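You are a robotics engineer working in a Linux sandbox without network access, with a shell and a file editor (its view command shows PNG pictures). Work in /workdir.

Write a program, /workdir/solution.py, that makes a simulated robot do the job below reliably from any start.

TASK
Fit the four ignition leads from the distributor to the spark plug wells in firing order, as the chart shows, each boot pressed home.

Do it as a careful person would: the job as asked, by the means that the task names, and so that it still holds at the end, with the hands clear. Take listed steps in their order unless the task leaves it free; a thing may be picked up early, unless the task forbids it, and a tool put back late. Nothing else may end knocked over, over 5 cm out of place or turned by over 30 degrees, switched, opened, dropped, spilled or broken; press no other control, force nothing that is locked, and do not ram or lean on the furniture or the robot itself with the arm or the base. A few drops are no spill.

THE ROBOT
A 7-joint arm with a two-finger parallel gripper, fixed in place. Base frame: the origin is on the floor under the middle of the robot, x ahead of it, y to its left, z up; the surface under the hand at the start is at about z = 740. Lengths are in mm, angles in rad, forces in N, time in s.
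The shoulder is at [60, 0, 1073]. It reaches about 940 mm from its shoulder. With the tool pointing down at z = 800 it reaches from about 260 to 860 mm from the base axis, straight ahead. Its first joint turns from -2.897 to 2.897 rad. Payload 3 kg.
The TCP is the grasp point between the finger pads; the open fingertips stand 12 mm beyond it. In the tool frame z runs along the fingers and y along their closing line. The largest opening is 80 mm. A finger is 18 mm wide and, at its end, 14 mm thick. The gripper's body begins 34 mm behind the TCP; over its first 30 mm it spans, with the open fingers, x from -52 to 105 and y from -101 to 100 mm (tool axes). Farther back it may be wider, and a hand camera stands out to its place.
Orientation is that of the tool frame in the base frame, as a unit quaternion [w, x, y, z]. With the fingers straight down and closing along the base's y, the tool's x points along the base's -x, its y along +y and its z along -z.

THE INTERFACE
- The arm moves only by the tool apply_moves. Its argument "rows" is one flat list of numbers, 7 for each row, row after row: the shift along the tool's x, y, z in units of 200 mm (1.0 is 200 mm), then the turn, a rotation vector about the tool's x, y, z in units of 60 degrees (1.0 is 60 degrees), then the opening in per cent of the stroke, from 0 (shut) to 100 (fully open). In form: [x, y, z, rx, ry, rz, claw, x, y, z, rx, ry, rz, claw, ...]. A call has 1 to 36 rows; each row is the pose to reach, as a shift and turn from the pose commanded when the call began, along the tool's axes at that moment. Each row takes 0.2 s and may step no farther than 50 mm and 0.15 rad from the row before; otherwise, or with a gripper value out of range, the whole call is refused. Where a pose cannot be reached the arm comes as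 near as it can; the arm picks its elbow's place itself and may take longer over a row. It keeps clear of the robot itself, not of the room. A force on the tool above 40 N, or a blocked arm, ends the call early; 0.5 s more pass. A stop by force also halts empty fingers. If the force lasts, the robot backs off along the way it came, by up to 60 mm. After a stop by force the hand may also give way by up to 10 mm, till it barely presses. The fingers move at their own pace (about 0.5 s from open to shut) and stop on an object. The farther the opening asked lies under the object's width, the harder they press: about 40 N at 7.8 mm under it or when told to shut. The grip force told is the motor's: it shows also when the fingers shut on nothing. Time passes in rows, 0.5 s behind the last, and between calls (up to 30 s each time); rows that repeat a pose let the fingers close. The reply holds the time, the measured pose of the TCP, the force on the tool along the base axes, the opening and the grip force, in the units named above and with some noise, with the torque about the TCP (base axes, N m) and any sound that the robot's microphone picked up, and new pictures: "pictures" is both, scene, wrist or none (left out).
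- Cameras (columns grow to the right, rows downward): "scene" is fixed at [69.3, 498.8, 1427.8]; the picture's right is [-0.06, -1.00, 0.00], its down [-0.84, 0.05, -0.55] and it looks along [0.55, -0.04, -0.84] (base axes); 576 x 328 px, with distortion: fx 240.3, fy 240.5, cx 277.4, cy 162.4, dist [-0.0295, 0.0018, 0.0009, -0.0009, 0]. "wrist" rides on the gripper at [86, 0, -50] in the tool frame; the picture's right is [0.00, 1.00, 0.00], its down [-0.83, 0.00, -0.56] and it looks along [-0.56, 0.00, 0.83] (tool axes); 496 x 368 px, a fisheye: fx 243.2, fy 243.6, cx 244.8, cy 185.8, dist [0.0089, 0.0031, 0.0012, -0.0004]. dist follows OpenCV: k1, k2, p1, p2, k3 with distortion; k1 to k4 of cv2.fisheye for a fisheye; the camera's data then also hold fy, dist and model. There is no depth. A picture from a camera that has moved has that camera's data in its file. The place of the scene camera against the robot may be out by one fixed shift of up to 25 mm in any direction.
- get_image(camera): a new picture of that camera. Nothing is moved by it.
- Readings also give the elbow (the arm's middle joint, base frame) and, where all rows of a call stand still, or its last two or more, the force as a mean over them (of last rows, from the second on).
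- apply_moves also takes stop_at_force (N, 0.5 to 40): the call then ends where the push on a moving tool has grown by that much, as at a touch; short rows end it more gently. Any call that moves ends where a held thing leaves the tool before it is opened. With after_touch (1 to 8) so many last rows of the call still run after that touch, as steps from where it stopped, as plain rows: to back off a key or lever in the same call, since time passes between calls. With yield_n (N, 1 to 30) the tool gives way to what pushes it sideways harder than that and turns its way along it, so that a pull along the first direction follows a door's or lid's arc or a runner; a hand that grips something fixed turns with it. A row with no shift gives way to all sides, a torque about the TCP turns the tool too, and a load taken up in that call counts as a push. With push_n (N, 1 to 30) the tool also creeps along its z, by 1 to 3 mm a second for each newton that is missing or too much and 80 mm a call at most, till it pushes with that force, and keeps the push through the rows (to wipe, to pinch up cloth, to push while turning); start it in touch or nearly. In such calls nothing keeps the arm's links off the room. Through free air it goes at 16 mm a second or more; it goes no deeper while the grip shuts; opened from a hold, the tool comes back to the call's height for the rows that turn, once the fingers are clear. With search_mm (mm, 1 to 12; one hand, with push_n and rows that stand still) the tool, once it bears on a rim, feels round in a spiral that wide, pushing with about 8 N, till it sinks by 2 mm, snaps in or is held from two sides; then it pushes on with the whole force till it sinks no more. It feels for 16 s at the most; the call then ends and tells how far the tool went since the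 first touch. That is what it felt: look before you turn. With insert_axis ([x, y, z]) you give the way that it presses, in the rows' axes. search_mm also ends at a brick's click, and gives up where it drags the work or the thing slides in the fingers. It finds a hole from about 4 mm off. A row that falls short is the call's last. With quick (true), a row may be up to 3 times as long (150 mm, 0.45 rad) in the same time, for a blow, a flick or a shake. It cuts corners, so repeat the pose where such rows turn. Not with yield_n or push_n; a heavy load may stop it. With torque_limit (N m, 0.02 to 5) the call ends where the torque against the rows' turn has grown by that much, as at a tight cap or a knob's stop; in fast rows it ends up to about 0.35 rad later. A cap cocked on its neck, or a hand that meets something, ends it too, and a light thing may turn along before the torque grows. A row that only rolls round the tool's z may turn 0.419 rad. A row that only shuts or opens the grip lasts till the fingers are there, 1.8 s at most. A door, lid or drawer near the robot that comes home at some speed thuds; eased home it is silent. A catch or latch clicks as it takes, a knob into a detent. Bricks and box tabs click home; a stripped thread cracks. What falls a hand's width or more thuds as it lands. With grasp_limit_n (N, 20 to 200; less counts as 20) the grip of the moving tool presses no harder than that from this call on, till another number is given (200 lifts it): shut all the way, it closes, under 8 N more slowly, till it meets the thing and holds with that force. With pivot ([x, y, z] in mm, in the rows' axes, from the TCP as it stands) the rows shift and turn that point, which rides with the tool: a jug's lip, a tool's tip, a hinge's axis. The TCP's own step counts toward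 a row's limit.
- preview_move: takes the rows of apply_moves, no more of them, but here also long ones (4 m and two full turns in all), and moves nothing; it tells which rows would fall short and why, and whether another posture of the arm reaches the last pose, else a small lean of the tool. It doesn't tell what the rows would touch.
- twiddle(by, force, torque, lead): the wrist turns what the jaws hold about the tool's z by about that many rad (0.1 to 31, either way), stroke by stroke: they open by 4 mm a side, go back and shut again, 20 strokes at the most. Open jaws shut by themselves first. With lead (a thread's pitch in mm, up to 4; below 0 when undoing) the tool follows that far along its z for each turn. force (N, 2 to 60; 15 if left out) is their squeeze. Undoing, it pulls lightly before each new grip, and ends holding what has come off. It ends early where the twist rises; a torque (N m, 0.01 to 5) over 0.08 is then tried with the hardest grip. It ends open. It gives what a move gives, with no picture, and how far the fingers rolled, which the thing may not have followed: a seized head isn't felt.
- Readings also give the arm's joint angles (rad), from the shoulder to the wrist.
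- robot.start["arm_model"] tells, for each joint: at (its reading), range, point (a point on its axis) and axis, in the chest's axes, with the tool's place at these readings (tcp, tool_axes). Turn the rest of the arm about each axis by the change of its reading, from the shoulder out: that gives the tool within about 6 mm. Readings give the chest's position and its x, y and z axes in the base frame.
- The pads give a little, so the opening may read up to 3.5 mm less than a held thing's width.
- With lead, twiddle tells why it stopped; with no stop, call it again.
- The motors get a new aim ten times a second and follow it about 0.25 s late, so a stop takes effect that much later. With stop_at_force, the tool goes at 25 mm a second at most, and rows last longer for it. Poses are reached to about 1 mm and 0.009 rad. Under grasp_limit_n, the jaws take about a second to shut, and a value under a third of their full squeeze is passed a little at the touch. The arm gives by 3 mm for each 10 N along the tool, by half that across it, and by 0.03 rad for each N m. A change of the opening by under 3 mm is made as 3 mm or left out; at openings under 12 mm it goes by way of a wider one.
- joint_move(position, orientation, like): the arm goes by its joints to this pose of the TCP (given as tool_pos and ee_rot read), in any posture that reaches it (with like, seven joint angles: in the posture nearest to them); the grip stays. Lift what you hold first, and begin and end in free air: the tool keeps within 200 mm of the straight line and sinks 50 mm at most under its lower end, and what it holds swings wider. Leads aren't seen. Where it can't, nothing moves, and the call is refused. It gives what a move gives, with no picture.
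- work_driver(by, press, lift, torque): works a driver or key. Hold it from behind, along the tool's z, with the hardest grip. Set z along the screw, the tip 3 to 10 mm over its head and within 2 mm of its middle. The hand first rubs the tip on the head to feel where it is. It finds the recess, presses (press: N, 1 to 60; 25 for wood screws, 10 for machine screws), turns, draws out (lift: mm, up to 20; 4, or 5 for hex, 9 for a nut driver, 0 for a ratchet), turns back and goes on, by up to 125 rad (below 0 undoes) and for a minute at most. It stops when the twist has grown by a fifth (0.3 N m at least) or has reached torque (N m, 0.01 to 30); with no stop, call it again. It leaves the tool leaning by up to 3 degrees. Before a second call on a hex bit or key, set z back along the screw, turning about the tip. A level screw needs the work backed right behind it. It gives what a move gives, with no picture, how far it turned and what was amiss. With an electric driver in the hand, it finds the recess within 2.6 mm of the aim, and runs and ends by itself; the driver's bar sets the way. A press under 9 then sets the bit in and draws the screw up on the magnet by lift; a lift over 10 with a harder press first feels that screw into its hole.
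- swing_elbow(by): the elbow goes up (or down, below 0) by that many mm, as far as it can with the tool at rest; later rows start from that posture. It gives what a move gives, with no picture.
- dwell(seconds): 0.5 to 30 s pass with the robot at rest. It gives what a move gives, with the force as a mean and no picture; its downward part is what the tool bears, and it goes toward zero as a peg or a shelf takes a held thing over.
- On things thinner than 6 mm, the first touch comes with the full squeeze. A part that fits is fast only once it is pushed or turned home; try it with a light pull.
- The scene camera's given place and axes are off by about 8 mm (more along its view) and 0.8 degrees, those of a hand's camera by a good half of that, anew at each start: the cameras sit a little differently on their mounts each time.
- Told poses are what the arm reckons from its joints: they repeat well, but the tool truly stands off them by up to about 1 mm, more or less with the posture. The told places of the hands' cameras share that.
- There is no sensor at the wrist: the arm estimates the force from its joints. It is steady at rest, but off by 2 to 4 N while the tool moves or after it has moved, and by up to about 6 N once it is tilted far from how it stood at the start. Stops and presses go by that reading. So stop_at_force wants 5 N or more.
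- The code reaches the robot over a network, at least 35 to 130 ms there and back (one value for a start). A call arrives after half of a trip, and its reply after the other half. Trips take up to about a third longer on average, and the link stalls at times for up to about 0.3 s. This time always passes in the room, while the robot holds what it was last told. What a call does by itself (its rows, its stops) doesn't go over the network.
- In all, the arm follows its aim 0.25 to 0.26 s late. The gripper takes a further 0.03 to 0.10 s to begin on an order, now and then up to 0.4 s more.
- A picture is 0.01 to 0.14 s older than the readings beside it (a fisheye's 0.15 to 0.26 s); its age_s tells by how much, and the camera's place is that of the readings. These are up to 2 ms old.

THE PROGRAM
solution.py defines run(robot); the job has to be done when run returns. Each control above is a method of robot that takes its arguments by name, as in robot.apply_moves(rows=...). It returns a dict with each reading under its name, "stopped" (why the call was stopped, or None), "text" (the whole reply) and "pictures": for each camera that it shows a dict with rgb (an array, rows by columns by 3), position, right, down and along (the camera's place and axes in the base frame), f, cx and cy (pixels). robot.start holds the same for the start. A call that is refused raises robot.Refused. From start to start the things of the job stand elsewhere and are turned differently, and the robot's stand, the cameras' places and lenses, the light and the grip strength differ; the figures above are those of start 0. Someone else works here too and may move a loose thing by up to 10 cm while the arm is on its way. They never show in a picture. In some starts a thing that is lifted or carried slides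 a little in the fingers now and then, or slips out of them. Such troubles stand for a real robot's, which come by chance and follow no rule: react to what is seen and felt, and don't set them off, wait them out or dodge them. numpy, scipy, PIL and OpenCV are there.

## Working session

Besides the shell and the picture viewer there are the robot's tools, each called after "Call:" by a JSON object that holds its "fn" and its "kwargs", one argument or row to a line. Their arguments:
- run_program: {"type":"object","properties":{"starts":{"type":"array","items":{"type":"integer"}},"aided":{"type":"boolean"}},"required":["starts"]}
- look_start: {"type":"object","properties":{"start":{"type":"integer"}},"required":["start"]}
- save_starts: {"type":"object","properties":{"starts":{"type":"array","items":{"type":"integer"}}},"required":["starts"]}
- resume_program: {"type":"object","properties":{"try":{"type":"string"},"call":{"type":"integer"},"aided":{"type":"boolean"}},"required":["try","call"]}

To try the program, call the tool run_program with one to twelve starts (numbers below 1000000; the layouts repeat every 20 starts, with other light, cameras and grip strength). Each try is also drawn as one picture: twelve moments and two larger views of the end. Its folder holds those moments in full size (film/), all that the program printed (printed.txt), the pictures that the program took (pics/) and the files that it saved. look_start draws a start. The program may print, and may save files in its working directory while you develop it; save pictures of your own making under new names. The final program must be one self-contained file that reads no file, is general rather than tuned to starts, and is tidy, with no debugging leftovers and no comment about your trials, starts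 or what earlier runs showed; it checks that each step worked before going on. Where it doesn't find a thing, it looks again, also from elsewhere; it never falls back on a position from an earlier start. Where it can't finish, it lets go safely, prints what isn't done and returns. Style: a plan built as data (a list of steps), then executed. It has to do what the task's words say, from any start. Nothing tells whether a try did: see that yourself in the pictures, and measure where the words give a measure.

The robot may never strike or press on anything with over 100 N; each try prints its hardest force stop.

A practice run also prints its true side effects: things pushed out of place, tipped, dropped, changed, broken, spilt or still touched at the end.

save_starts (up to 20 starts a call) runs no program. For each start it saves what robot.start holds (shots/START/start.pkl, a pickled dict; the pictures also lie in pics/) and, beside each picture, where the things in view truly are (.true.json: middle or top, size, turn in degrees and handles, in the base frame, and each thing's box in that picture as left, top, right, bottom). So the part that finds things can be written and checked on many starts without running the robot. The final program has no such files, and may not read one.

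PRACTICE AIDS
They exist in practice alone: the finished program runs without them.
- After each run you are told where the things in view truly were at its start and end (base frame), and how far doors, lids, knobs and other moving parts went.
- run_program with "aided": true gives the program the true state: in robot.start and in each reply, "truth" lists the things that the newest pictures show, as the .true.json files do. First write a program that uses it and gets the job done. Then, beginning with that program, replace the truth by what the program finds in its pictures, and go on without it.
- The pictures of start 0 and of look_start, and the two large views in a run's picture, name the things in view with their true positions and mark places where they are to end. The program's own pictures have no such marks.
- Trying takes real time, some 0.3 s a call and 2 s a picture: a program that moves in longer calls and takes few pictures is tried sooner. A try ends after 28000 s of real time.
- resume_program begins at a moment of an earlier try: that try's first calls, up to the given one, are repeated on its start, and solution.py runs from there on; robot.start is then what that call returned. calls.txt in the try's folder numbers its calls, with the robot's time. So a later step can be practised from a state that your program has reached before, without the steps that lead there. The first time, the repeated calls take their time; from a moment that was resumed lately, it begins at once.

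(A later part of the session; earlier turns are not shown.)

```bash
cd /workdir && cat src/h1_hand.py src/g_touch.py src/h2_scout.py
```

```text
# ---------------------------------------------------------------- handling

PRESSES = ((28, 1.5 * DEG), (30, 3 * DEG), (32, 2 * DEG), (32, 4.5 * DEG), (34, 3 * DEG))  # force and rocking, try by try
TUG_FORCE = 25.0  # the most that the hand pulls on fitted cables
ARM_GIVE = 0.2  # mm for each newton


class Hand:
    """Carries out planned moves, and feels boots into their seats."""

    def __init__(self, arm, room):
        self.arm, self.room, self.planner = arm, room, Planner(arm, room)
        self.held = held_boot(PLUG, np.pi / 2, 0)  # the boot last taken, in the tool frame
        self.random = np.random.default_rng(0)
        self.repeating = False
        self.engaged = False  # whether the fingers are down at a boot

    def variation(self, count):
        """Random numbers by which a repeated attempt differs from the first."""
        return self.random.normal(size=count) * self.repeating

    def reach(self, pose, joints=None):
        """Go through free air to a pose, in this posture or else in the easiest one."""
        arm = self.arm
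        if joints is None:
            joints = arm.kinematics.postures(*stacked([[pose]]))[0][0]
        for skip in (0, 1, 0, 2):
            route = [arm.joints] + self.planner.routes(joints)[skip]
            stops = np.concatenate([arm.kinematics.stops(start, goal) for start, goal in zip(route, route[1:])])
            poses = list(zip(*arm.kinematics.forward(stops)[:2]))[:-1] + [pose]
            with suppress(arm.robot.Refused):
                for stop, posture in zip(poses, stops):
                    arm.swing_to(stop, posture)
                return
            note("   refused", posture)  # DEV
            self.draw_in()
        path = self.planner.through(arm.pose, (at_height(pose[0], max(pose[0][2], arm.pose[0][2])), pose[1]), pose)
        if not self.is_open(path):
            raise Trouble("the arm found no way")
        arm.travel(path, step=20)

    def draw_in(self):
        """Draw the hand in toward the robot and raise the elbow: from there most ways are open."""
        arm, shoulder = self.arm, self.arm.kinematics.shoulder
        place, axes = self.planner.aloft(arm.pose)
        height = self.room.table + (LANE if arm.holding else HIGH + 40)
        near = at_height(shoulder + 470 * level(azimuth_of(place - shoulder)), height)
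        arm.follow(self.planner.through(arm.pose, (at_height(place, max(place[2], arm.pose[0][2])), axes), (near, axes)), step=25)
        with suppress(arm.robot.Refused):
            arm.reading = arm.listen(arm.robot.swing_elbow(by=300))

    def begin(self, moves):
        """Go to the start of the best of these moves that the arm can go through, and give that move."""
        costs = np.array([move.cost for move in moves]) + 4 * self.variation(len(moves))
        for _ in moves[:6]:
            move = moves[costs.argmin()]
            note_plan(self, move)  # DEV
            self.reach(move.poses[0], move.joints)
            if self.arm.can_follow(move.poses):
                return move
            costs += [np.inf if other is move else 10 * (norm(other.joints - move.joints) < 0.6) for other in moves]
        raise Trouble("the arm has no way to do it")

    def take(self, moves, loose=False):
        """Begin one of these moves and close the fingers on its boot; gives that move."""
        arm = self.arm
        arm.set_jaws(36)
        move = self.begin(moves)
        grasp = move.path[0]
        boot = move.held.out_of(grasp)
        self.held, self.engaged = move.held, True
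        if len(move.way_in) > 1:
            arm.travel(move.way_in[:-1], step=20, swivel=0.1)
            arm.follow(move.way_in[-1:], step=5, rest=1, stop_at_force=12)
        if loose and boot.kind is not CABLE:
            match = Sight([arm.photo()], self.room.engine).boot_match(boot.kind, boot.row[None])[0]
            note("   ready", match)  # DEV
            if match < 0.3:
                raise Trouble(f"the {boot.kind.name} is no longer where it was")
        self.room.missed.append(grasp)
        arm.set_jaws(move.opening)
        arm.follow([grasp], step=4, stop_at_force=12)
        arm.photo()  # DEV
        if norm(arm.pose[0] - grasp[0]) > 5:
            raise Trouble("something is in the fingers' way")
        arm.set_jaws(0)
        if not boot.kind.radius - 1 < arm.width < 2 * boot.kind.radius + 1.5:
            arm.set_jaws(move.opening)
            raise Trouble(f"the fingers did not close on the {boot.kind.name} alone")
        self.held = boot.into(arm.pose)
        self.held.shoulder[1], self.held.axis = 0, unit(self.held.axis * [1, 0, 1])
        return move

    def carry(self, path, **options):
        self.arm.travel(path, step=20, swivel=0.1, rest=2, **options)
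        if not self.arm.holding:
            raise Trouble("the lead slipped out of the fingers")

    def dab(self, seat, axes, aside=0):
        """Lower the held boot's tip into a seat's mouth, or so far beside it; False if it meets something."""
        arm = self.arm
        home, axes = aligned(axes, self.held, seat)
        rim = home + seat.kind.tip_length * UP + aside * axes[:, 1]
        rise = max(seat.shoulder[2] + (12 if aside else 3.5) - self.held.out_of(arm.pose).tip[2], 0)
        above = arm.pose[0] + rise * UP
        free = arm.follow([(above, arm.pose[1]), (at_height(rim, max(above[2], rim[2] + 3.5)), axes), (rim - DAB_DEPTH * UP, axes)],
                          step=2, swivel=0.04, stop_at_force=10)
        if not arm.holding:
            raise Trouble("the lead slipped out of the fingers")
        return free

    def feels_wall(self):
        """Whether the held boot's tip meets something when it is moved aside, as it does in a seat's mouth."""
        place, axes = self.arm.pose
        free = self.arm.follow([(place + 6 * axes[:, 1], axes)], step=0.8, stop_at_force=7)
        note("  wall", not free, (self.arm.pose[0] - place) @ axes, self.arm.force @ axes)  # DEV
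        self.arm.follow([(place, axes)], step=2)
        return not free

    def find_mouth(self, seat):
        """Dab where the seat's mouth most likely is, and learn from each touch, till the tip sinks in.

        Now and then a dab beside the mouth tells whether the boot has slid along the fingers.
        """
        arm, hunch, axes = self.arm, Hunch(self.held, seat), self.arm.pose[1]
        arm.photo(); note_truth("held", self.held.out_of(arm.pose))  # DEV
        for count in range(24):
            aside = seat.kind.tip_radius + 3.5 if count % 10 == 2 else 0
            free = self.dab(seat, axes, aside)
            note("  try", (hunch.held.out_of(arm.pose).tip - seat.shoulder) @ np.array([np.cross(axes[:, 1], UP), axes[:, 1], UP]).T)  # DEV
            depth = seat.shoulder[2] - self.held.out_of(arm.pose).tip[2]
            if not aside and depth > ROUNDING + (0.6 if count > 2 else 3) and self.feels_wall():
                return
            hunch.learn(arm.pose, touched=not free)
            self.held = hunch.best()
        raise Trouble("the boot found no way in")

    def press(self, seat, axes, force, wobble):
        """Press the held boot down, rocking it by this angle so that it doesn't jam; gives the height left."""
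        arm = self.arm
        home, axes = aligned(axes, self.held, seat)
        pivot, phases = seat.at(0.3 * seat.kind.tip_length), np.arange(34)[:, None] * 60 * DEG
        rocks = turn(wobble * (np.sin(phases) * axes[:, 1] + np.cos(phases) * np.cross(axes[:, 1], UP) / 2))
        rises = np.linspace(arm.pose[0][2] - home[2] - 2, -10, len(rocks))[:, None]
        places = pivot + np.einsum("nij,nj->ni", rocks, home + np.maximum(rises, 0) * UP - pivot)
        free = clearance(self.room.solid_distance, places, rocks @ axes, hand_balls(0)[1]) > 1.5
        places += np.minimum(rises, 0) * UP - 2 * axes[2, 2] * axes[:, 2] * [1, 1, 0]  # the arm gives most along the tool
        if free.any():
            arm.follow(list(zip(places[free], rocks[free] @ axes)), step=10, stop_at_force=force)
        note("  press", self.held.out_of(arm.pose).shoulder - seat.shoulder, arm.heard["snap"], arm.force)  # DEV
        return arm.pose[0][2] - home[2]

    def press_home(self, seat, hold):
        """Press an entered boot till it snaps; True if it does. One that jams is let loose to right itself."""
        arm, snaps, axes = self.arm, self.arm.heard["snap"], self.arm.pose[1]
        for count, (force, wobble) in enumerate(PRESSES):
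            had_snapped = arm.heard["snap"] > snaps
            left = self.press(seat, axes, force, wobble)
            if arm.force[2] > 8:
                arm.follow([(arm.pose[0] + ARM_GIVE * arm.force, arm.pose[1])])
            if arm.heard["snap"] == snaps and (count or left < -2):
                arm.set_jaws(2 * seat.kind.radius + 5)
                self.held, standing = hold, seat.raised(np.clip(left, 5, seat.kind.tip_length))
                arm.follow([aligned(axes, hold, standing)], step=3, swivel=0.05, stop_at_force=10)
                arm.set_jaws(0)
            if had_snapped or (arm.heard["snap"] > snaps and left < 1.2) or not arm.holding:
                break
        return arm.heard["snap"] > snaps

    def is_open(self, path):
        """Whether the arm can follow this path without the hand's body meeting anything solid."""
        places, axes = (array[0] for array in stacked([path]))
        return clearance(self.room.solid_distance, places, axes, hand_balls(0)[1]).min() > 2 and self.arm.can_follow(path)

    def ways_up(self, shift):
        """Ways out of the cables for the open hand that begin with this shift, the steepest first."""
        planner, (place, axes) = self.planner, self.arm.pose
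        for share, rise in ((1, 130), (1, 50), (1, 0), (0.6, 0), (0, 0)):
            start = place + share * shift
            yield planner.through((start, axes), (start + rise * UP, axes), planner.aloft((start, axes)))
        inward = unit(self.arm.kinematics.shoulder - place)
        for length, way in product((150, 60), unit([UP - axes[:, 2], UP, inward - axes[:, 2], UP + inward])):
            yield [(place + length * way, axes)]

    def let_go(self):
        """Open the fingers and rise clear of the cables. If one holds the hand, go back and try beside."""
        arm = self.arm
        arm.set_jaws(max(arm.opening, 2 * self.held.kind.radius + 8))
        place, axes = arm.pose
        start = place + SHORT_APPROACH * axes @ way_out(self.held)
        asides = np.array([(0, 0, 0), (0, 0, -70), (0, 120, -12), (0, -120, -12), (-90, 0, 0)]) @ axes.T
        for force, aside in product((10, TUG_FORCE), asides):
            path = next(filter(self.is_open, self.ways_up(start + aside - arm.pose[0])), None)
            if not path or arm.follow(path, step=10, swivel=0.1, stop_at_force=force):
                break
            note("  NB snag", arm.force)  # DEV
            passed = np.argmin([norm(pose[0] - arm.pose[0]) for pose in path])
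            arm.follow(path[:passed][:1:-1] + [(start + 25 * UP, axes)], step=10, swivel=0.1, stop_at_force=TUG_FORCE)
        self.engaged = False

    def set_down(self, pose):
        """Lower the held boot to this pose, or till just before it touches."""
        if not self.arm.follow([pose], step=4, stop_at_force=8):
            self.arm.follow([(self.arm.pose[0] + 4 * UP, self.arm.pose[1])])

    def hoist(self):
        """Lift the held lead clear of everything."""
        arm, planner, table, shoulder = self.arm, self.planner, self.room.table, self.arm.kinematics.shoulder
        place, axes = arm.pose
        if place[2] < table + HIGH - 10:
            path = planner.through(arm.pose, (at_height(place, max(place[2], table + 200)), axes), planner.aloft(arm.pose))
            arm.follow(path, step=20, swivel=0.1)
        if arm.pose[0][2] < table + HIGH - 30:
            self.reach(planner.aloft(arm.pose))
        place, axes = arm.pose
        near = place - shortfall(560, norm((place - shoulder)[:2])) * level(azimuth_of(place - shoulder))
        paths = [planner.through(arm.pose, (at_height(near, table + height), axes)) for height in (LANE, LANE - 90)]
        self.carry(next(filter(arm.can_follow, paths), [arm.pose]))

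    def lay_down(self, sweep=0):
        """Lay the held lead on a free part of the table."""
        self.hoist()
        move = self.begin(self.planner.layings(self.held, self.arm.pose[0], sweep))
        self.carry(move.path[:-1])
        self.set_down(move.path[-1])
        self.room.missed = [pose for pose in self.room.missed if pose[0][2] > self.room.table + COVER_HEIGHT]
        self.let_go()

    def put_back(self, move):
        """Take the held boot back along a move to where it was picked up."""
        place, axes = self.arm.pose
        passed = 1 + np.argmin([norm(pose[0] - place) for pose in move.path[1:-1]])
        self.carry([(place + 15 * UP, axes)] + move.path[passed:0:-1])
        self.set_down(move.path[0])


# ---------------------------------------------------------------- feeling for a seat's mouth

PLAY = 0.7  # between a tip and the wall of its hole
ROUNDING = 3.0  # the radius of a tip's edge
DAB_DEPTH = 9.0
RIM_RADII = {PLUG: np.inf, PIN: 10.5}  # beyond which a tip slides off what lies round the mouth


def bell(x):
    """A bell curve with long tails."""
    return (1 + x * x / 3) ** -2


def sinking(kind, offsets, slopes):
    """How far the middle of a tip sinks under a hole's rim, so far off its middle and leaning so along x."""
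    hole, flat = kind.tip_radius + PLAY, kind.tip_radius - ROUNDING
    rim = hole * level(span(0, 345, 15) * DEG)[:, :2] - offsets[:, None]
    beyond = norm(rim) - kind.tip_radius
    edge = ROUNDING - np.sqrt(ROUNDING ** 2 - np.clip(beyond + ROUNDING, 0, ROUNDING) ** 2)
    wall = np.maximum(beyond, 0) / np.maximum(slopes[:, None] * unit(rim)[..., 0], 0.02)
    on_face = np.hypot(offsets[:, 0] + flat * np.sign(slopes), offsets[:, 1]) > hole
    on_rim = (edge + wall - rim[..., 0] * slopes[:, None]).min(1)
    return np.where(on_face, -flat * np.abs(slopes), np.minimum(on_rim, DAB_DEPTH))


class Hunch:
    """The odds of how a boot truly sits in the hand: its tip ahead, aside and along, and its lean."""

    def __init__(self, held, seat):
        self.held, self.seat = held, seat
        self.directions = np.array([-hand_side(held.axis), [0, 1, 0]])
        self.ticks = span(-18, 18, 0.3), span(-3.6, 3.6, 0.3), span(-21, 21, 3) * DEG, span(-9.8, 18.2, 0.35)
        ahead, aside, leaning, along = np.meshgrid(*self.ticks, indexing="ij", sparse=True)
        lever = GRIP_BACK + held.kind.tip_length
        slide = along + lever * leaning ** 2 / 2
        self.odds = ((bell(leaning / 0.03) + 0.05 * bell(leaning / 0.15)) * bell((ahead + lever * leaning) / 1.5)
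                     * bell(aside / 0.6) * (bell(slide / 1.2) + 0.02 * bell(slide / 8)))

    def best(self):
        """The boot in the tool frame as it most likely sits."""
        odds = ndimage.gaussian_filter(self.odds, (1.5, 1.5, 0, 0))
        row, column = np.unravel_index(odds.sum((2, 3)).argmax(), odds.shape[:2])
        leaning = np.average(self.ticks[2], weights=odds[row, column].sum(1))
        along = np.average(self.ticks[3], weights=odds[row, column].sum(0))
        tip = self.held.tip + np.array([self.ticks[0][row], self.ticks[1][column]]) @ self.directions + along * self.held.axis
        axis = unit(self.held.axis - np.tan(leaning) * self.directions[0])
        return Boot(self.held.kind, tip - self.held.kind.tip_length * axis, axis)

    def learn(self, pose, touched):
        """Take in that, with the hand in this pose, the tip met something or hung in the air outside the mouth."""
        boot, directions = self.held.out_of(pose), self.directions @ pose[1].T
        flat = unit(directions * [1, 1, 0])
        cases = lattice(*self.ticks[:3])
        tips = boot.tip + cases[:, :2] @ directions - self.seat.shoulder
        heights, off_rim = tips[:, 2:] - self.ticks[3], norm(tips[:, :2])[:, None] > RIM_RADII[boot.kind]
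        sunk = sinking(boot.kind, tips @ flat.T, np.tan(cases[:, 2] - np.arcsin(boot.axis @ flat[0])))[:, None]
        spread = 0.2 + 0.15 * np.maximum(sunk, 0) + 2 * off_rim
        chances = bell((heights + sunk) / spread) / spread if touched else off_rim | (heights > -1)
        self.odds *= (chances + 0.002).reshape(self.odds.shape)
        self.odds /= self.odds.sum()


# ---------------------------------------------------------------- looking

# Each sight is a target and the place to see it from, in the engine frame.
TABLE_SIGHTS = (((-380, 30, -60), (-380, -90, 220)), ((-330, 30, -60), (-170, -40, 230)), ((0, -20, 0), (0, -130, 330)),
                ((330, 30, -60), (170, -40, 230)), ((380, 30, -60), (380, -90, 220)))
ENGINE_SIGHTS = (((20, 40, 70), (190, -110, 250)), ((0, 50, 70), (0, -130, 330)),
                 ((-20, 40, 70), (-190, -110, 250)), ((0, 70, 70), (0, 70, 380)))
MEASURING_SIGHTS = ((-70, -10, 220), (-90, 20, 230), (0, -40, 190), (60, 0, 210), (90, 20, 230), (130, -25, 200))  # heading, tilt, range
HOME_WITHIN = 4.0


class Scout:
    """Takes the wrist camera round and keeps what is known of the room up to date."""

    def __init__(self, hand):
        self.hand, self.arm, self.room, self.planner = hand, hand.arm, hand.room, hand.planner
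        self.engine_views = []
        self.pops = 0  # how many had been heard when the seated boots were last looked at

    def look(self, target, eye, axes=None):
        """A view of a target from near this eye point, in a list; none if there is no such place."""
        for pose, joints in self.planner.viewpoints(target, eye + 25 * self.hand.variation(3), axes):
            self.hand.reach(pose, joints)
            if self.arm.opening < 80:
                self.arm.set_jaws(80)
            return [self.arm.photo()]
        return []

    def look_round(self, sights):
        sights = self.room.engine.world(sights)
        backward = norm(sights[-1, 1] - self.arm.pose[0]) < norm(sights[0, 1] - self.arm.pose[0])
        return [view for sight in sights[::-1 if backward else 1] for view in self.look(*sight)]

    def look_closely(self, target, spread=1.1):
        toward = azimuth_of(self.arm.kinematics.shoulder - target)
        return [view for side in (-spread, spread) for view in self.look(target, target + 130 * level(toward + side) + 150 * UP)]

    def engine_guesses(self):
        """Places where the engine may stand: in both cameras' pictures, then as the hand's camera goes round."""
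        arm, kinematics = self.arm, self.arm.kinematics
        yield from sorted((spot_engine(arm.photo(camera)) for camera in ("wrist", "scene")), key=lambda found: -found[1])
        for bearing in span(-90, 90, 45) * DEG + 0.2 * self.hand.variation(1):
            place = at_height(kinematics.shoulder + 420 * level(bearing), TABLE_Z + HIGH + 30)
            arm.travel(self.planner.through(arm.pose, (place, lean(bearing, -0.2))))
            yield spot_engine(arm.photo())

    def find_engine(self):
        for guess, score in self.engine_guesses():
            if score > 0.3:
                self.room.place(guess)
                for view in self.look_round([((0, 40, 0), (0, -20, 350))]):
                    engine, score = spot_engine(view)
                    note("engine", score)  # DEV
                    if score > 0.65:
                        self.arm.gains = white_balance(view, engine)
                        return self.room.place(engine)
        raise Trouble("the engine is not in sight")

    def measure_engine(self):
        room, views = self.room, []
        target = room.engine.world([0, 40, 10])
        for heading, tilt, distance in MEASURING_SIGHTS:
            axes = lean(room.engine.azimuth + heading * DEG, tilt * DEG)
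            views += self.look(target, target - distance * axes @ CAMERA_SIGHT, axes)
        views += self.look_round([((0, 140, 0), (0, -30, 300))])
        self.arm.mount, engine, room.sockets = calibrate(views, room.engine)
        room.place(engine, spot_chart(views, engine))
        self.engine_views = views

    def read_wiring(self):
        room, chart = self.room, self.room.chart
        views = self.engine_views
        views += self.look(chart.world([0, 30, 60]), chart.world([0, -230, 270]), lean(chart.azimuth, 15 * DEG))
        wells, towers = room.sockets[:4], room.sockets[4:]
        first = collared_tower(views, towers)
        for number, cylinder in enumerate(read_chart(views, chart)):
            room.seats[number, PLUG] = Boot(PLUG, wells[cylinder - 1], -UP)
            room.seats[number, PIN] = Boot(PIN, towers[(first + number) % 4], -UP)

    def sight_of_free_boots(self, views, known):
        return Sight([view.without([boot.corners() for boot in known]) for view in views], self.room.engine)

    def places_on_engine(self):
        places = self.room.engine.world(lattice(span(-300, 300, 6), span(-180, 240, 6), span(-62, 82, 6)))
        return places[self.room.engine_distance(places) > 4]

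    def survey_table(self):
        """Find the loose leads: on the table or, if one is missing there, on the engine. Gives the views."""
        room = self.room
        fitted = [boot for lead in room.fitted.values() for boot in lead.boots.values()]
        views = self.look_round(TABLE_SIGHTS)
        room.map_table(Sight(views, room.engine))
        places = room.engine.world(lattice(span(-680, 680, 5), span(-330, 330, 5), [-60]))
        places = places[room.engine_distance(places) > 0]
        room.loose = self.sight_of_free_boots(views, fitted).leads_among(places)
        if len(room.leads) < 4:
            views += self.look_round(ENGINE_SIGHTS)
            room.loose = self.sight_of_free_boots(views, fitted).leads_among(np.concatenate([places, self.places_on_engine()]))
        note("  loose", ["".join(kind.name[0] for kind in lead.boots) + str(lead.side) for lead in room.loose]); note_state(self, "loose")  # DEV
        if not room.loose:
            raise Trouble("no loose lead is in sight")
        return views

    def study(self, lead, target, views):
        """Look closely at a place on a loose lead, and bring the lead's shape up to date."""
        sight = Sight(views + self.look_closely(target), self.room.engine)
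        for kind, boot in lead.boots.items():
            boot, score = sight.search(kind, boot.row[None])[0]
            if score < 0.4:
                raise Trouble("the lead is no longer where it was")
            lead.boots[kind] = sight.laid_flat(sight.refine(boot))
            if kind is PLUG: note_truth("study", lead.boots[kind])  # DEV
        sight.traced(lead)

    def watch_leads(self):
        """Look over the engine: see how deep each boot sits in its seat, and find those that are in none."""
        room = self.room
        views = self.look_round(ENGINE_SIGHTS)
        for number, lead in room.fitted.items():
            views += [view for kind, boot in lead.boots.items() if not room.is_home(number, kind)
                      for view in self.look_closely(boot.tail)]
        sight = Sight(views, room.engine)
        entered = {number: [boot for kind in (PLUG, PIN) for boot in self.in_seat(sight, number, kind)] for number in room.fitted}
        self.pops = self.arm.heard["pop"]
        for number, boots in entered.items():
            lead = room.fitted[number]
            if len(boots) == 1:
                boots = boots + self.free_end(views, sum(entered.values(), []), lead, boots[0])
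            if boots:
                lead.boots = {boot.kind: boot for boot in boots}
                sight.traced(lead)
            else:
                room.loose.append(room.fitted.pop(number))
        note_state(self, "watch")  # DEV

    def in_seat(self, sight, number, kind):
        """A boot that was put into its seat, in a list, as it shows now; none if it isn't there.

        One that has snapped is home until a pop is heard. Else it must not stand out, and must have been pressed hard.
        """
        room, lead, seat = self.room, self.room.fitted[number], self.room.seats[number, kind]
        if room.is_home(number, kind) and self.arm.heard["pop"] == self.pops and sight.presence(seat) > 0.5:
            return [seat]
        if room.is_entered(number, kind):
            firm = room.is_home(number, kind) or lead.presses[kind] > 1
            for rise in (sight.standout(seat, room.boot_distance(but=lead.boots[kind])), 0):
                if sight.presence(seat.raised(rise)) > 1:
                    return [seat if firm and rise < HOME_WITHIN else seat.raised(max(rise, HOME_WITHIN))]
        return []

    def free_end(self, views, seated, lead, anchor):
        """The boot at the other end of the cable from this seated one, in a list; none if it doesn't show clearly."""
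        room, kind = self.room, other_kind(anchor.kind)
        known = ball_distance([boot.balls() for other in room.loose for boot in other.boots.values()])
        places = self.places_on_engine()
        places = places[known(places) > 0]
        watched = lead.boots.get(kind, anchor).tail
        for reach, enough in ((130, 0.4), (CABLE_LENGTH, 0.3), (CABLE_LENGTH, LEAST_SUPPORT)):
            sight, whole = self.sight_of_free_boots(views, seated), Sight(views, room.engine)
            found = [whole.traced(Lead({anchor.kind: anchor, kind: boot}))
                     for boot in sight.boots_among(places[norm(places - anchor.tail) < reach], [kind])]
            best = max(found, key=lambda one: one.support + sight.clearness(one.boots[kind]) / 2, default=None)
            boot = best.boots[kind] if best and best.support > LEAST_SUPPORT else None
            note("  free", [round(one.support, 2) for one in found], *([room.engine.local(boot.tip).round(), sight.is_clear(boot)] if boot else []))  # DEV
            if boot and (sight.is_clear(boot) or best.support > enough) and norm(boot.tail - watched) < 60:
                note_truth("free", boot)  # DEV
                return [boot]
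            lead.line = best.line if boot else whole.trace(anchor)
            watched = lead.line[-1]
            views += self.look_closely(watched, self.hand.random.uniform(0.5, 2))
        return []
```

```bash
cd /workdir && cat src/d_leads.py
```

```text
# ---------------------------------------------------------------- finding the leads

BOOT_BACK = 34.0  # from a boot's shoulder back to where the cable leaves it
CABLE_RADIUS = 3.5
CABLE_LENGTH = 344.0
TRACE_STEP = 8.0
LEAST_SUPPORT = 0.12


@dataclass(frozen=True)
class Kind:
    name: str
    radius: float
    tip_radius: float
    tip_length: float
    tip_colour: str


PLUG = Kind("plug boot", 9.5, 6.0, 28.0, "rubber")
PIN = Kind("distributor boot", 8.0, 3.25, 15.0, "brass")
CABLE = Kind("cable", CABLE_RADIUS, CABLE_RADIUS, 8.0, "cable")  # a piece of cable is taken like a thin boot


def other_kind(kind):
    return PIN if kind is PLUG else PLUG


@dataclass(eq=False)
class Boot:
    """A boot by the middle of its shoulder and the direction of its tip."""
    kind: Kind
    shoulder: np.ndarray
    axis: np.ndarray

    def at(self, along):
        return self.shoulder + np.multiply.outer(along, self.axis)

    @property
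    def tip(self):
        return self.at(self.kind.tip_length)

    @property
    def tail(self):
        return self.at(-BOOT_BACK)

    @property
    def row(self):
        return np.concatenate([self.at(-12), self.axis])

    def balls(self):
        body, tip = span(-27, -3, 6), span(4, self.kind.tip_length - 4, 6)
        radii = np.repeat([self.kind.radius, self.kind.tip_radius], [len(body), len(tip)])
        return np.column_stack([self.at(np.concatenate([body, tip])), radii])

    def corners(self):
        """Points round the body, for masking it."""
        ring = level(span(0, 330, 30) * DEG)[:, :2] @ across(self.axis)
        rings = (0, self.kind.radius), (8 - BOOT_BACK, self.kind.radius), (2 - BOOT_BACK, CABLE_RADIUS)
        return np.concatenate([self.at(along) + radius * ring for along, radius in rings])

    def raised(self, height):
        return Boot(self.kind, self.shoulder + height * UP, self.axis)

    def into(self, pose):
        return Boot(self.kind, (self.shoulder - pose[0]) @ pose[1], self.axis @ pose[1])

    def out_of(self, pose):
        return Boot(self.kind, pose[0] + pose[1] @ self.shoulder, pose[1] @ self.axis)


@dataclass(eq=False)
class Lead:
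    """A lead's boots by their kind, as far as they were seen, and its cable's centre line from the first of them."""
    boots: dict
    line: np.ndarray = None
    votes: np.ndarray = None  # how clearly the cable shows on each step of that line
    grasps: Counter = field(default_factory=Counter)  # how often each part was taken on the engine to move it
    presses: Counter = field(default_factory=Counter)  # and how often to press it once more

    @property
    def support(self):
        """How well the line follows a cable from boot to boot, without gaps or kinks."""
        kinks = np.sum(np.diff(self.line, 2, axis=0) ** 2) / TRACE_STEP ** 2
        gap = sum(norm(end - boot.tail) for end, boot in zip(self.line[[0, -1]], self.boots.values()))
        return (self.votes.mean() + self.votes.min()) / 2 - kinks / 15 - gap / 100

    @property
    def side(self):
        """1 if the cable runs off to the left of the plug boot, seen from its tip and from above, else -1."""
        plug = self.boots.get(PLUG) or self.boots[PIN]
        return 1 if np.cross(plug.axis, plug.shoulder - self.line[-4:].mean(0))[2] > 0 else -1

    @property
    def is_relaxed(self):
        """Whether the lead lies in the shape in which it will hang, with its boots side by side."""
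        if len(self.boots) < 2:
            return False
        plug, pin = self.boots[PLUG], self.boots[PIN]
        outward, gap = self.side * unit(np.cross(plug.axis, UP)), pin.tail - plug.tail
        return gap @ outward > 20 and -33 < gap @ plug.axis < 18 and -15 * DEG < np.arctan2(pin.axis @ outward, pin.axis @ plug.axis) < 36 * DEG

    @property
    def huddling(self):
        """How surely (0 to 1) the boots will hang close together, as they do where the loop is bent toward the plug boot."""
        return ramp(self.side * self.bulk()[1], 0.15, 0) if self.is_relaxed else 0

    def bulk(self, up=UP):
        """Where the cable lies from the plug boot: along its axis, across it, and toward a hand that comes from up."""
        axis = self.boots[PLUG].axis
        sideways = unit(np.cross(axis, up))
        return np.array([axis, sideways, np.cross(sideways, axis)]) @ unit(self.line.mean(0) - self.line[0])

    def cable_pieces(self, steps, way):
        """The pieces of cable that show clearly so many steps from the line's start (way 1) or end (-1); they point there."""
        line, votes = self.line[::way], self.votes[::way]
        return [Boot(CABLE, line[step], unit(line[step] - line[step + 4])) for step in steps if votes[step:step + 4].mean() > 0.55]

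    def lies_under(self, other):
        """Whether the other lead crosses over this one."""
        mine, others = (np.concatenate([lead.cable_balls()] + [boot.balls() for boot in lead.boots.values()]) for lead in (self, other))
        apart = others[:, None] - mine
        crossing = norm(apart[..., :2]) < 6
        return crossing.any() and apart[crossing, 2].mean() > 0

    def cable_balls(self):
        points = np.concatenate([self.line, (self.line[1:] + self.line[:-1]) / 2])
        return np.column_stack([points, np.full(len(points), CABLE_RADIUS)])


def boot_of(kind, row):
    return Boot(kind, row[:3] + 12 * unit(row[3:]), unit(row[3:]))


def standing_at(kind, spot):
    """A boot that stands upright on its tip."""
    return Boot(kind, spot + kind.tip_length * UP, -UP)


def arch(first, second):
    """The likely line of the cable between two boots that stand upright."""
    angles, chord = span(0, 180, 4)[:, None] * DEG, second.tail - first.tail
    height = np.sqrt(max(CABLE_LENGTH ** 2 - 1.2 * norm(chord) ** 2, 0)) / 2.15
    return first.tail + chord * (1 - np.cos(angles)) / 2 + height * np.sin(angles) * UP


def box_distance(points, low, high):
    excess = np.maximum(np.array(low) - points, points - np.array(high))
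    return norm(np.maximum(excess, 0)) + np.minimum(excess.max(-1), 0)


def solid_gap(local):
    """The distance from points in the engine frame to the valve cover or the table."""
    return np.minimum(box_distance(local, (-158, -45, -80), (158, 45, 0)), local[..., 2] + COVER_HEIGHT)


def directions(count):
    """Unit vectors spread evenly over the sphere."""
    height = 1 - (2 * np.arange(count) + 1) / count
    return np.sqrt(1 - height ** 2)[:, None] * level(2.39996 * np.arange(count)) + height[:, None] * UP


class Sight:
    """Several views of the room as it stands, and what they show together."""

    def __init__(self, views, engine):
        self.views, self.engine = views, engine

    def trust(self, view, points):
        """How much a view tells about these points: nothing if they are hidden, less from afar."""
        eye = self.engine.local(view.position)
        ray = self.engine.local(points) - eye + 1e-6
        weight = view.sample(view.seen, points) * np.maximum(ramp(norm(ray), 540, 320), 0.08)
        for box in (((-158, -45, -80), (158, 45, -2)), ((-33, 85, -80), (33, 151, 9))):
            near, far = np.sort((np.array(box).reshape(2, *[1] * (ray.ndim - 1), 3) - eye) / ray, 0)
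            weight = weight * (np.maximum(near.max(-1), 0) > np.minimum(far.min(-1), 1))
        return weight

    def vote(self, colour, points, doubt=0.3, along=None):
        """The share of the views that show this colour class at each point, or on a line along a direction."""
        weights = [self.trust(view, points) for view in self.views]
        if along is not None:
            weights = [weight * ramp(norm(np.cross(along, unit(points - view.position))), 0.1, 0.6)
                       for view, weight in zip(self.views, weights)]
        votes = sum(w * view.sample(getattr(view, colour), points) for view, w in zip(self.views, weights))
        return votes / (sum(weights) + doubt)

    def boot_match(self, kind, rows):
        """How well (up to 1) a boot shows in each of these poses, given as its middle and axis."""
        axis = unit(rows[:, 3:])
        shoulder = rows[:, :3] + 12 * axis
        radius, length = kind.radius, kind.tip_length
        terms = (("rubber", lattice((-25, -14, -3), (-0.7 * radius, 0.7 * radius)), 0.3),
                 (kind.tip_colour, lattice(length * np.array([0.35, 0.6, 0.82]), [0]), 0.2),
                 ("cable", lattice((-37, -43), [0]), 0.25),
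                 ("rubber", lattice((-20, -7), (-radius - 3.5, radius + 3.5)), -0.11),
                 ("rubber", np.concatenate([lattice([length / 2], (-kind.tip_radius - 5, kind.tip_radius + 5)),
                                            lattice([length + 5], (-2, 2))]), -0.14))
        totals, weights = np.zeros((len(terms), len(rows))), np.full((len(terms), len(rows)), 0.2)
        for view in self.views:
            toward = unit(view.position - shoulder)
            side, facing = np.cross(toward, axis), np.sum(toward * axis, 1)[:, None]
            trust = self.trust(view, rows[:, :3])[:, None]
            for index, (colour, pattern, share) in enumerate(terms):
                evidence = 2 * getattr(view, colour) - view.seen + view.cable * (share > 0 and colour != "cable")
                along = pattern[:, 0]
                points = shoulder[:, None] + pattern[:, :1] * axis[:, None] + pattern[:, 1:] * unit(side)[:, None]
                beyond = np.maximum(along, -26 - along)
                peeping = ramp(beyond * norm(side)[:, None] - radius * np.abs(facing), -1, 2)
                weight = trust * np.where((beyond > 0) & (along * facing < 0), peeping, 1)
                totals[index] += (weight * view.sample(evidence, points)).mean(1)
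                weights[index] += weight.mean(1)
        sunk = -solid_gap(self.engine.local(shoulder + length * axis))
        return [share for _, _, share in terms] @ (totals / weights) + 0.05 * ramp(sunk, -4, -1.5) - 0.35 * ramp(sunk, 1, 9)

    def search(self, kind, seeds, keep=8):
        """The boots that the best of these seed poses lead to, each with its score, the best first."""
        random = np.random.default_rng(0)
        rows = seeds[np.argsort(-self.boot_match(kind, seeds))[:keep]]
        for size in np.geomspace(4, 0.7, 7):
            moves = random.normal(size=(60, 6)) * np.repeat([size, size / 22], 3) * (np.arange(60) > 0)[:, None]
            tried = rows[:, None] + moves
            values = self.boot_match(kind, tried.reshape(-1, 6)).reshape(len(rows), -1)
            rows, scores = tried[np.arange(len(rows)), values.argmax(1)], values.max(1)
        return [(boot_of(kind, rows[index]), scores[index]) for index in np.argsort(-scores)]

    def seeds_among(self, places, axes):
        """The poses, at these places and with these axes, that show rubber with a cable behind it."""
        places = places[self.vote("rubber", places) > 0.55]
        seeds = np.hstack([np.repeat(places, len(axes), 0), np.tile(axes, (len(places), 1))])
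        return seeds[self.vote("cable", seeds[:, :3] - 28 * seeds[:, 3:]) > 0.4]

    def boots_among(self, places, kinds=(PLUG, PIN)):
        """All boots whose middle lies at one of these places."""
        seeds, found = self.seeds_among(places, np.concatenate([directions(160), level(span(0, 350, 10) * DEG)])), []
        for kind in kinds if len(seeds) else ():
            scores = self.boot_match(kind, seeds)
            while scores.max() > 0.25:
                near = norm(seeds[:, :3] - seeds[scores.argmax(), :3]) < 17
                found.append(self.search(kind, seeds[near], keep=6)[0])
                scores[near] = 0
        boots = []
        for boot, score in sorted(found, key=lambda pair: -pair[1]):
            if score > 0.55 and all(norm(boot.balls()[:, None, :3] - other.balls()[:, :3]).min() > 7 for other in boots):
                boots.append(boot)
                note("    found", boot.kind.name, self.engine.local(boot.shoulder), boot.axis @ self.engine.axes, score)  # DEV
        return [self.laid_flat(self.refine(boot)) for boot in boots]

    def leads_among(self, places):
        """All leads that have a boot at one of these places; boots are paired by the cable that shows between them."""
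        boots, leads = self.boots_among(places), []
        pairs = [self.traced(Lead({PLUG: plug, PIN: pin})) for plug, pin in permutations(boots, 2)
                 if plug.kind is PLUG and pin.kind is PIN and norm(plug.tail - pin.tail) < CABLE_LENGTH - 40]
        note("    pairs", [(round(norm(lead.line[0] - lead.line[-1])), round(lead.support, 2)) for lead in pairs])  # DEV
        merits = {lead: lead.support + 0.12 * lead.is_relaxed for lead in pairs if any(map(self.is_clear, lead.boots.values()))}
        for lead in sorted(merits, key=merits.get, reverse=True):
            if merits[lead] > LEAST_SUPPORT and all(boot in boots for boot in lead.boots.values()):
                boots = [boot for boot in boots if boot not in lead.boots.values()]
                leads.append(lead)
        return leads + [self.traced(Lead({boot.kind: boot})) for boot in boots if self.is_clear(boot)]

    def clearness(self, boot):
        return self.search(boot.kind, boot.row[None])[0][1]

    def is_clear(self, boot):
        return self.clearness(boot) > 0.66

    def laid_flat(self, boot):
        """A boot that all but lies on the table is taken to lie on it."""
        middle, height = boot.at(-12), self.engine.origin[2] - COVER_HEIGHT + boot.kind.radius
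        if abs(boot.axis[2]) > 0.11 or middle[2] > height + 4.5:
            return boot
        return boot_of(boot.kind, np.array([*middle[:2], height, *boot.axis[:2], 0]))

    def refine(self, boot, stiffness=0.25):
        """Fit a boot's outline to the edges in the views; stiffness holds it to its pose so far."""

        def moved(x):
            return boot_of(boot.kind, boot.row + x / [1, 1, 1, 25, 25, 25])

        def misfit(x):
            errors = [weight * np.sum((view.project(outline(moved(x), view)[0]) - pixels) * normals, 1)
                      for view, pixels, normals, weight in edges]
            return np.concatenate(errors + [stiffness * x])

        x = np.zeros(6)
        for reach in (2.6, 1.8, 1.3):
            edges = []
            for view in self.views:
                points, outward, usable = outline(moved(x), view)
                pixels, normals, strength = nearest_edges(view, points, outward, reach)
                edges.append((view, pixels, normals, usable * strength * (self.trust(view, points) > 0.3)))
            x = least_squares(misfit, x, loss="soft_l1", f_scale=0.4).x
        return moved(x)

    def standout(self, seat, other_boots):
        """How far a boot stands out of its seat, told by where its cable begins."""
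        rises, total = span(-3, seat.kind.tip_length - 2, 0.25), 0
        for view in self.views:
            toward = unit(view.position - seat.tail)
            points = seat.at(-BOOT_BACK - rises[:, None] - span(-4, 4, 0.5)) + CABLE_RADIUS * unit(toward * [1, 1, 0])
            open_sight = other_boots(points[:, ::8, None] + span(15, 90, 5)[:, None] * toward).min((1, 2)) > 0
            weight = open_sight * self.trust(view, points).min(1) * ramp(norm(toward[:2]), 0.25, 0.6)
            total = total + weight * ramp(view.sample(view.cable, points) @ np.sign(span(-4, 4, 0.5)) / 8, 0.3, 1)
        note("    standout", seat.kind.name, rises[total.argmax()], total.max())  # DEV
        return max(rises[total.argmax()], 0) if total.max() > 0.3 else 0

    def presence(self, boot):
        """How well (up to 2) rubber, with a cable coming out of it, shows where this boot should be."""
        body, cable = boot.at(span(-30, -14, 4)), boot.at(span(-46, -38, 4))
        terms = (("rubber", body, 1), ("cable", body, 0.5), ("cable", cable, 1))
        return sum(share * self.vote(colour, points, 0.01).mean() for colour, points, share in terms)

    def traced(self, lead):
        """Give a lead its line: the cable is followed from each known boot, and the better line is kept."""
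        first, *others = lead.boots.values()
        lines = [self.trace(first, *others)] + [self.trace(other, first)[::-1] for other in others]
        best = max((Lead(lead.boots, line, self.vote("ridge", np.linspace(line[:-1], line[1:], 3, endpoint=False, axis=1)))
                    for line in lines), key=lambda found: found.support)
        lead.line, lead.votes = best.line, best.votes
        on_table = self.engine.origin[2] - COVER_HEIGHT + CABLE_RADIUS
        lead.line[lead.line[:, 2] < on_table + 2, 2] = on_table
        return lead

    def trace(self, boot, other=None):
        """Follow the cable from a boot, toward its other boot if that is known; gives its centre line."""
        bends = np.concatenate([[[0, 0]]] + [size * level(span(0, 315, 45) * DEG + size)[:, :2] for size in (0.17, 0.4)])
        lines, headings, scores = boot.tail[None, None], -boot.axis[None], np.zeros(1)
        for remaining in span(CABLE_LENGTH - TRACE_STEP, 0, -TRACE_STEP):
            first, second = across(headings)
            tried = unit(headings[:, None] + bends[:, :1] * first[:, None] + bends[:, 1:] * second[:, None])
            points = lines[:, -1:] + TRACE_STEP * tried
            gains = self.vote("ridge", points, 0.8, tried) - 0.5 * norm(bends) ** 2
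            gains -= ramp(self.engine.local(points)[..., 2] + COVER_HEIGHT, 3, -2)
            if other is not None:
                lead_in = min(remaining, 12)
                gains -= np.maximum(norm(points - other.at(-BOOT_BACK - lead_in)) - remaining + lead_in - 8, 0) / 10
            totals = (scores[:, None] + gains).ravel()
            order = np.argsort(-totals)
            order = order[np.sort(np.unique(points.reshape(-1, 3)[order] // 2.5, axis=0, return_index=True)[1])][:120]
            lines = np.concatenate([lines[order // len(bends)], points.reshape(-1, 1, 3)[order]], 1)
            headings, scores = tried.reshape(-1, 3)[order], totals[order]
        return lines[0]


def outline(boot, view):
    """Points on a boot's outline in a view, the outward direction at each, and which of them can show."""
    kind, axis = boot.kind, boot.axis
    toward = unit(view.position - boot.shoulder)
    side = unit(np.cross(axis, toward))
    front = np.cross(side, axis)
    facing, broadside = toward @ axis, toward @ front
    along = np.concatenate([np.linspace(-23, -3, 7), np.linspace(3, kind.tip_length - 4, 7), [-37]])
    radii = np.repeat([kind.radius, kind.tip_radius, CABLE_RADIUS], [7, 7, 1])[:, None]
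    beyond = np.where(along > 0, along, -26 - along)
    behind_body = (along * facing < 0) & (radii[:, 0] < kind.radius)
    usable = ~behind_body | (beyond * broadside > kind.radius * abs(facing))
    end_on = unit(boot.tip - view.position) @ axis
    onward = axis * np.sqrt(1 - end_on ** 2) + front * end_on
    ends = [boot.at(kind.tip_length - 3) + (kind.tip_radius - 3) * np.sign(end_on) * front + 3 * onward,
            boot.tail + CABLE_RADIUS * front,
            boot.shoulder + (kind.tip_radius if facing > 0 else kind.radius) * front]
    end_use = [2.0 * (facing > -0.8), 2.0 * (-0.9 < facing < 0.6), 2.0 * (kind is PIN and abs(facing) < 0.8)]
    return (np.concatenate([boot.at(along) + radii * side, boot.at(along) - radii * side, ends]),
            np.array([side] * len(along) + [-side] * len(along) + [onward, onward, onward]),
            np.concatenate([usable, usable, end_use]))


def nearest_edges(view, points, outward, reach):
    """The strongest edge within reach (mm) of each point, the normal in the picture, and its strength."""
    pixels = view.project(points)
    per_mm = view.project(points + outward) - pixels
    normals = unit(per_mm)
    width = np.maximum(reach * norm(per_mm), 1.5)[:, None] * span(-1, 1, 0.05)
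    line = pixels[:, None] + width[..., None] * normals[:, None]
    contrast = norm(pick(view.opponent, line + 0.8 * normals[:, None]) - pick(view.opponent, line - 0.8 * normals[:, None]))
    best = contrast.argmax(1)
    inside = (best > 0) & (best < width.shape[1] - 1)
    return line[np.arange(len(line)), best], normals, inside * ramp(contrast.max(1), 5, 22)
```

```bash
cd /workdir && ls -t dev/sims | head -30; ls -t dev/sims | sed 's/_.*//' | uniq -c | head; sed -n 1,400p dev/sim.py | grep -n "ORDER\|argv\|print" | head -40
```

```text
185:        for n,c in enumerate(map(int,os.environ.get('ORDER','3412'))): self.room.seats[n,PLUG]=Boot(PLUG,s.E.world(WELLS[c-1]),-UP); self.room.seats[n,PIN]=Boot(PIN,s.E.world(TOWERS[(1,3,4,2).index(c)]),-UP)
218:    s=Sim(n); out=[]; lib.note=lambda *a:out.append(' '.join(fmt(x) for x in a)); lib.print=lambda *a:lib.note('PRINT',*a); lib.ATTEMPTS=attempts; t=time.time()
239:    known(); ns=[n for a in sys.argv[2:] for n in(range(*map(int,a.split(':'))) if ':' in a else [int(a)])]
241:        for r in p.imap_unordered(partial(play,tag=sys.argv[1]),ns): print(r,flush=True)ls: cannot access 'dev/sims': No such file or directory
ls: cannot access 'dev/sims': No such file or directory
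```

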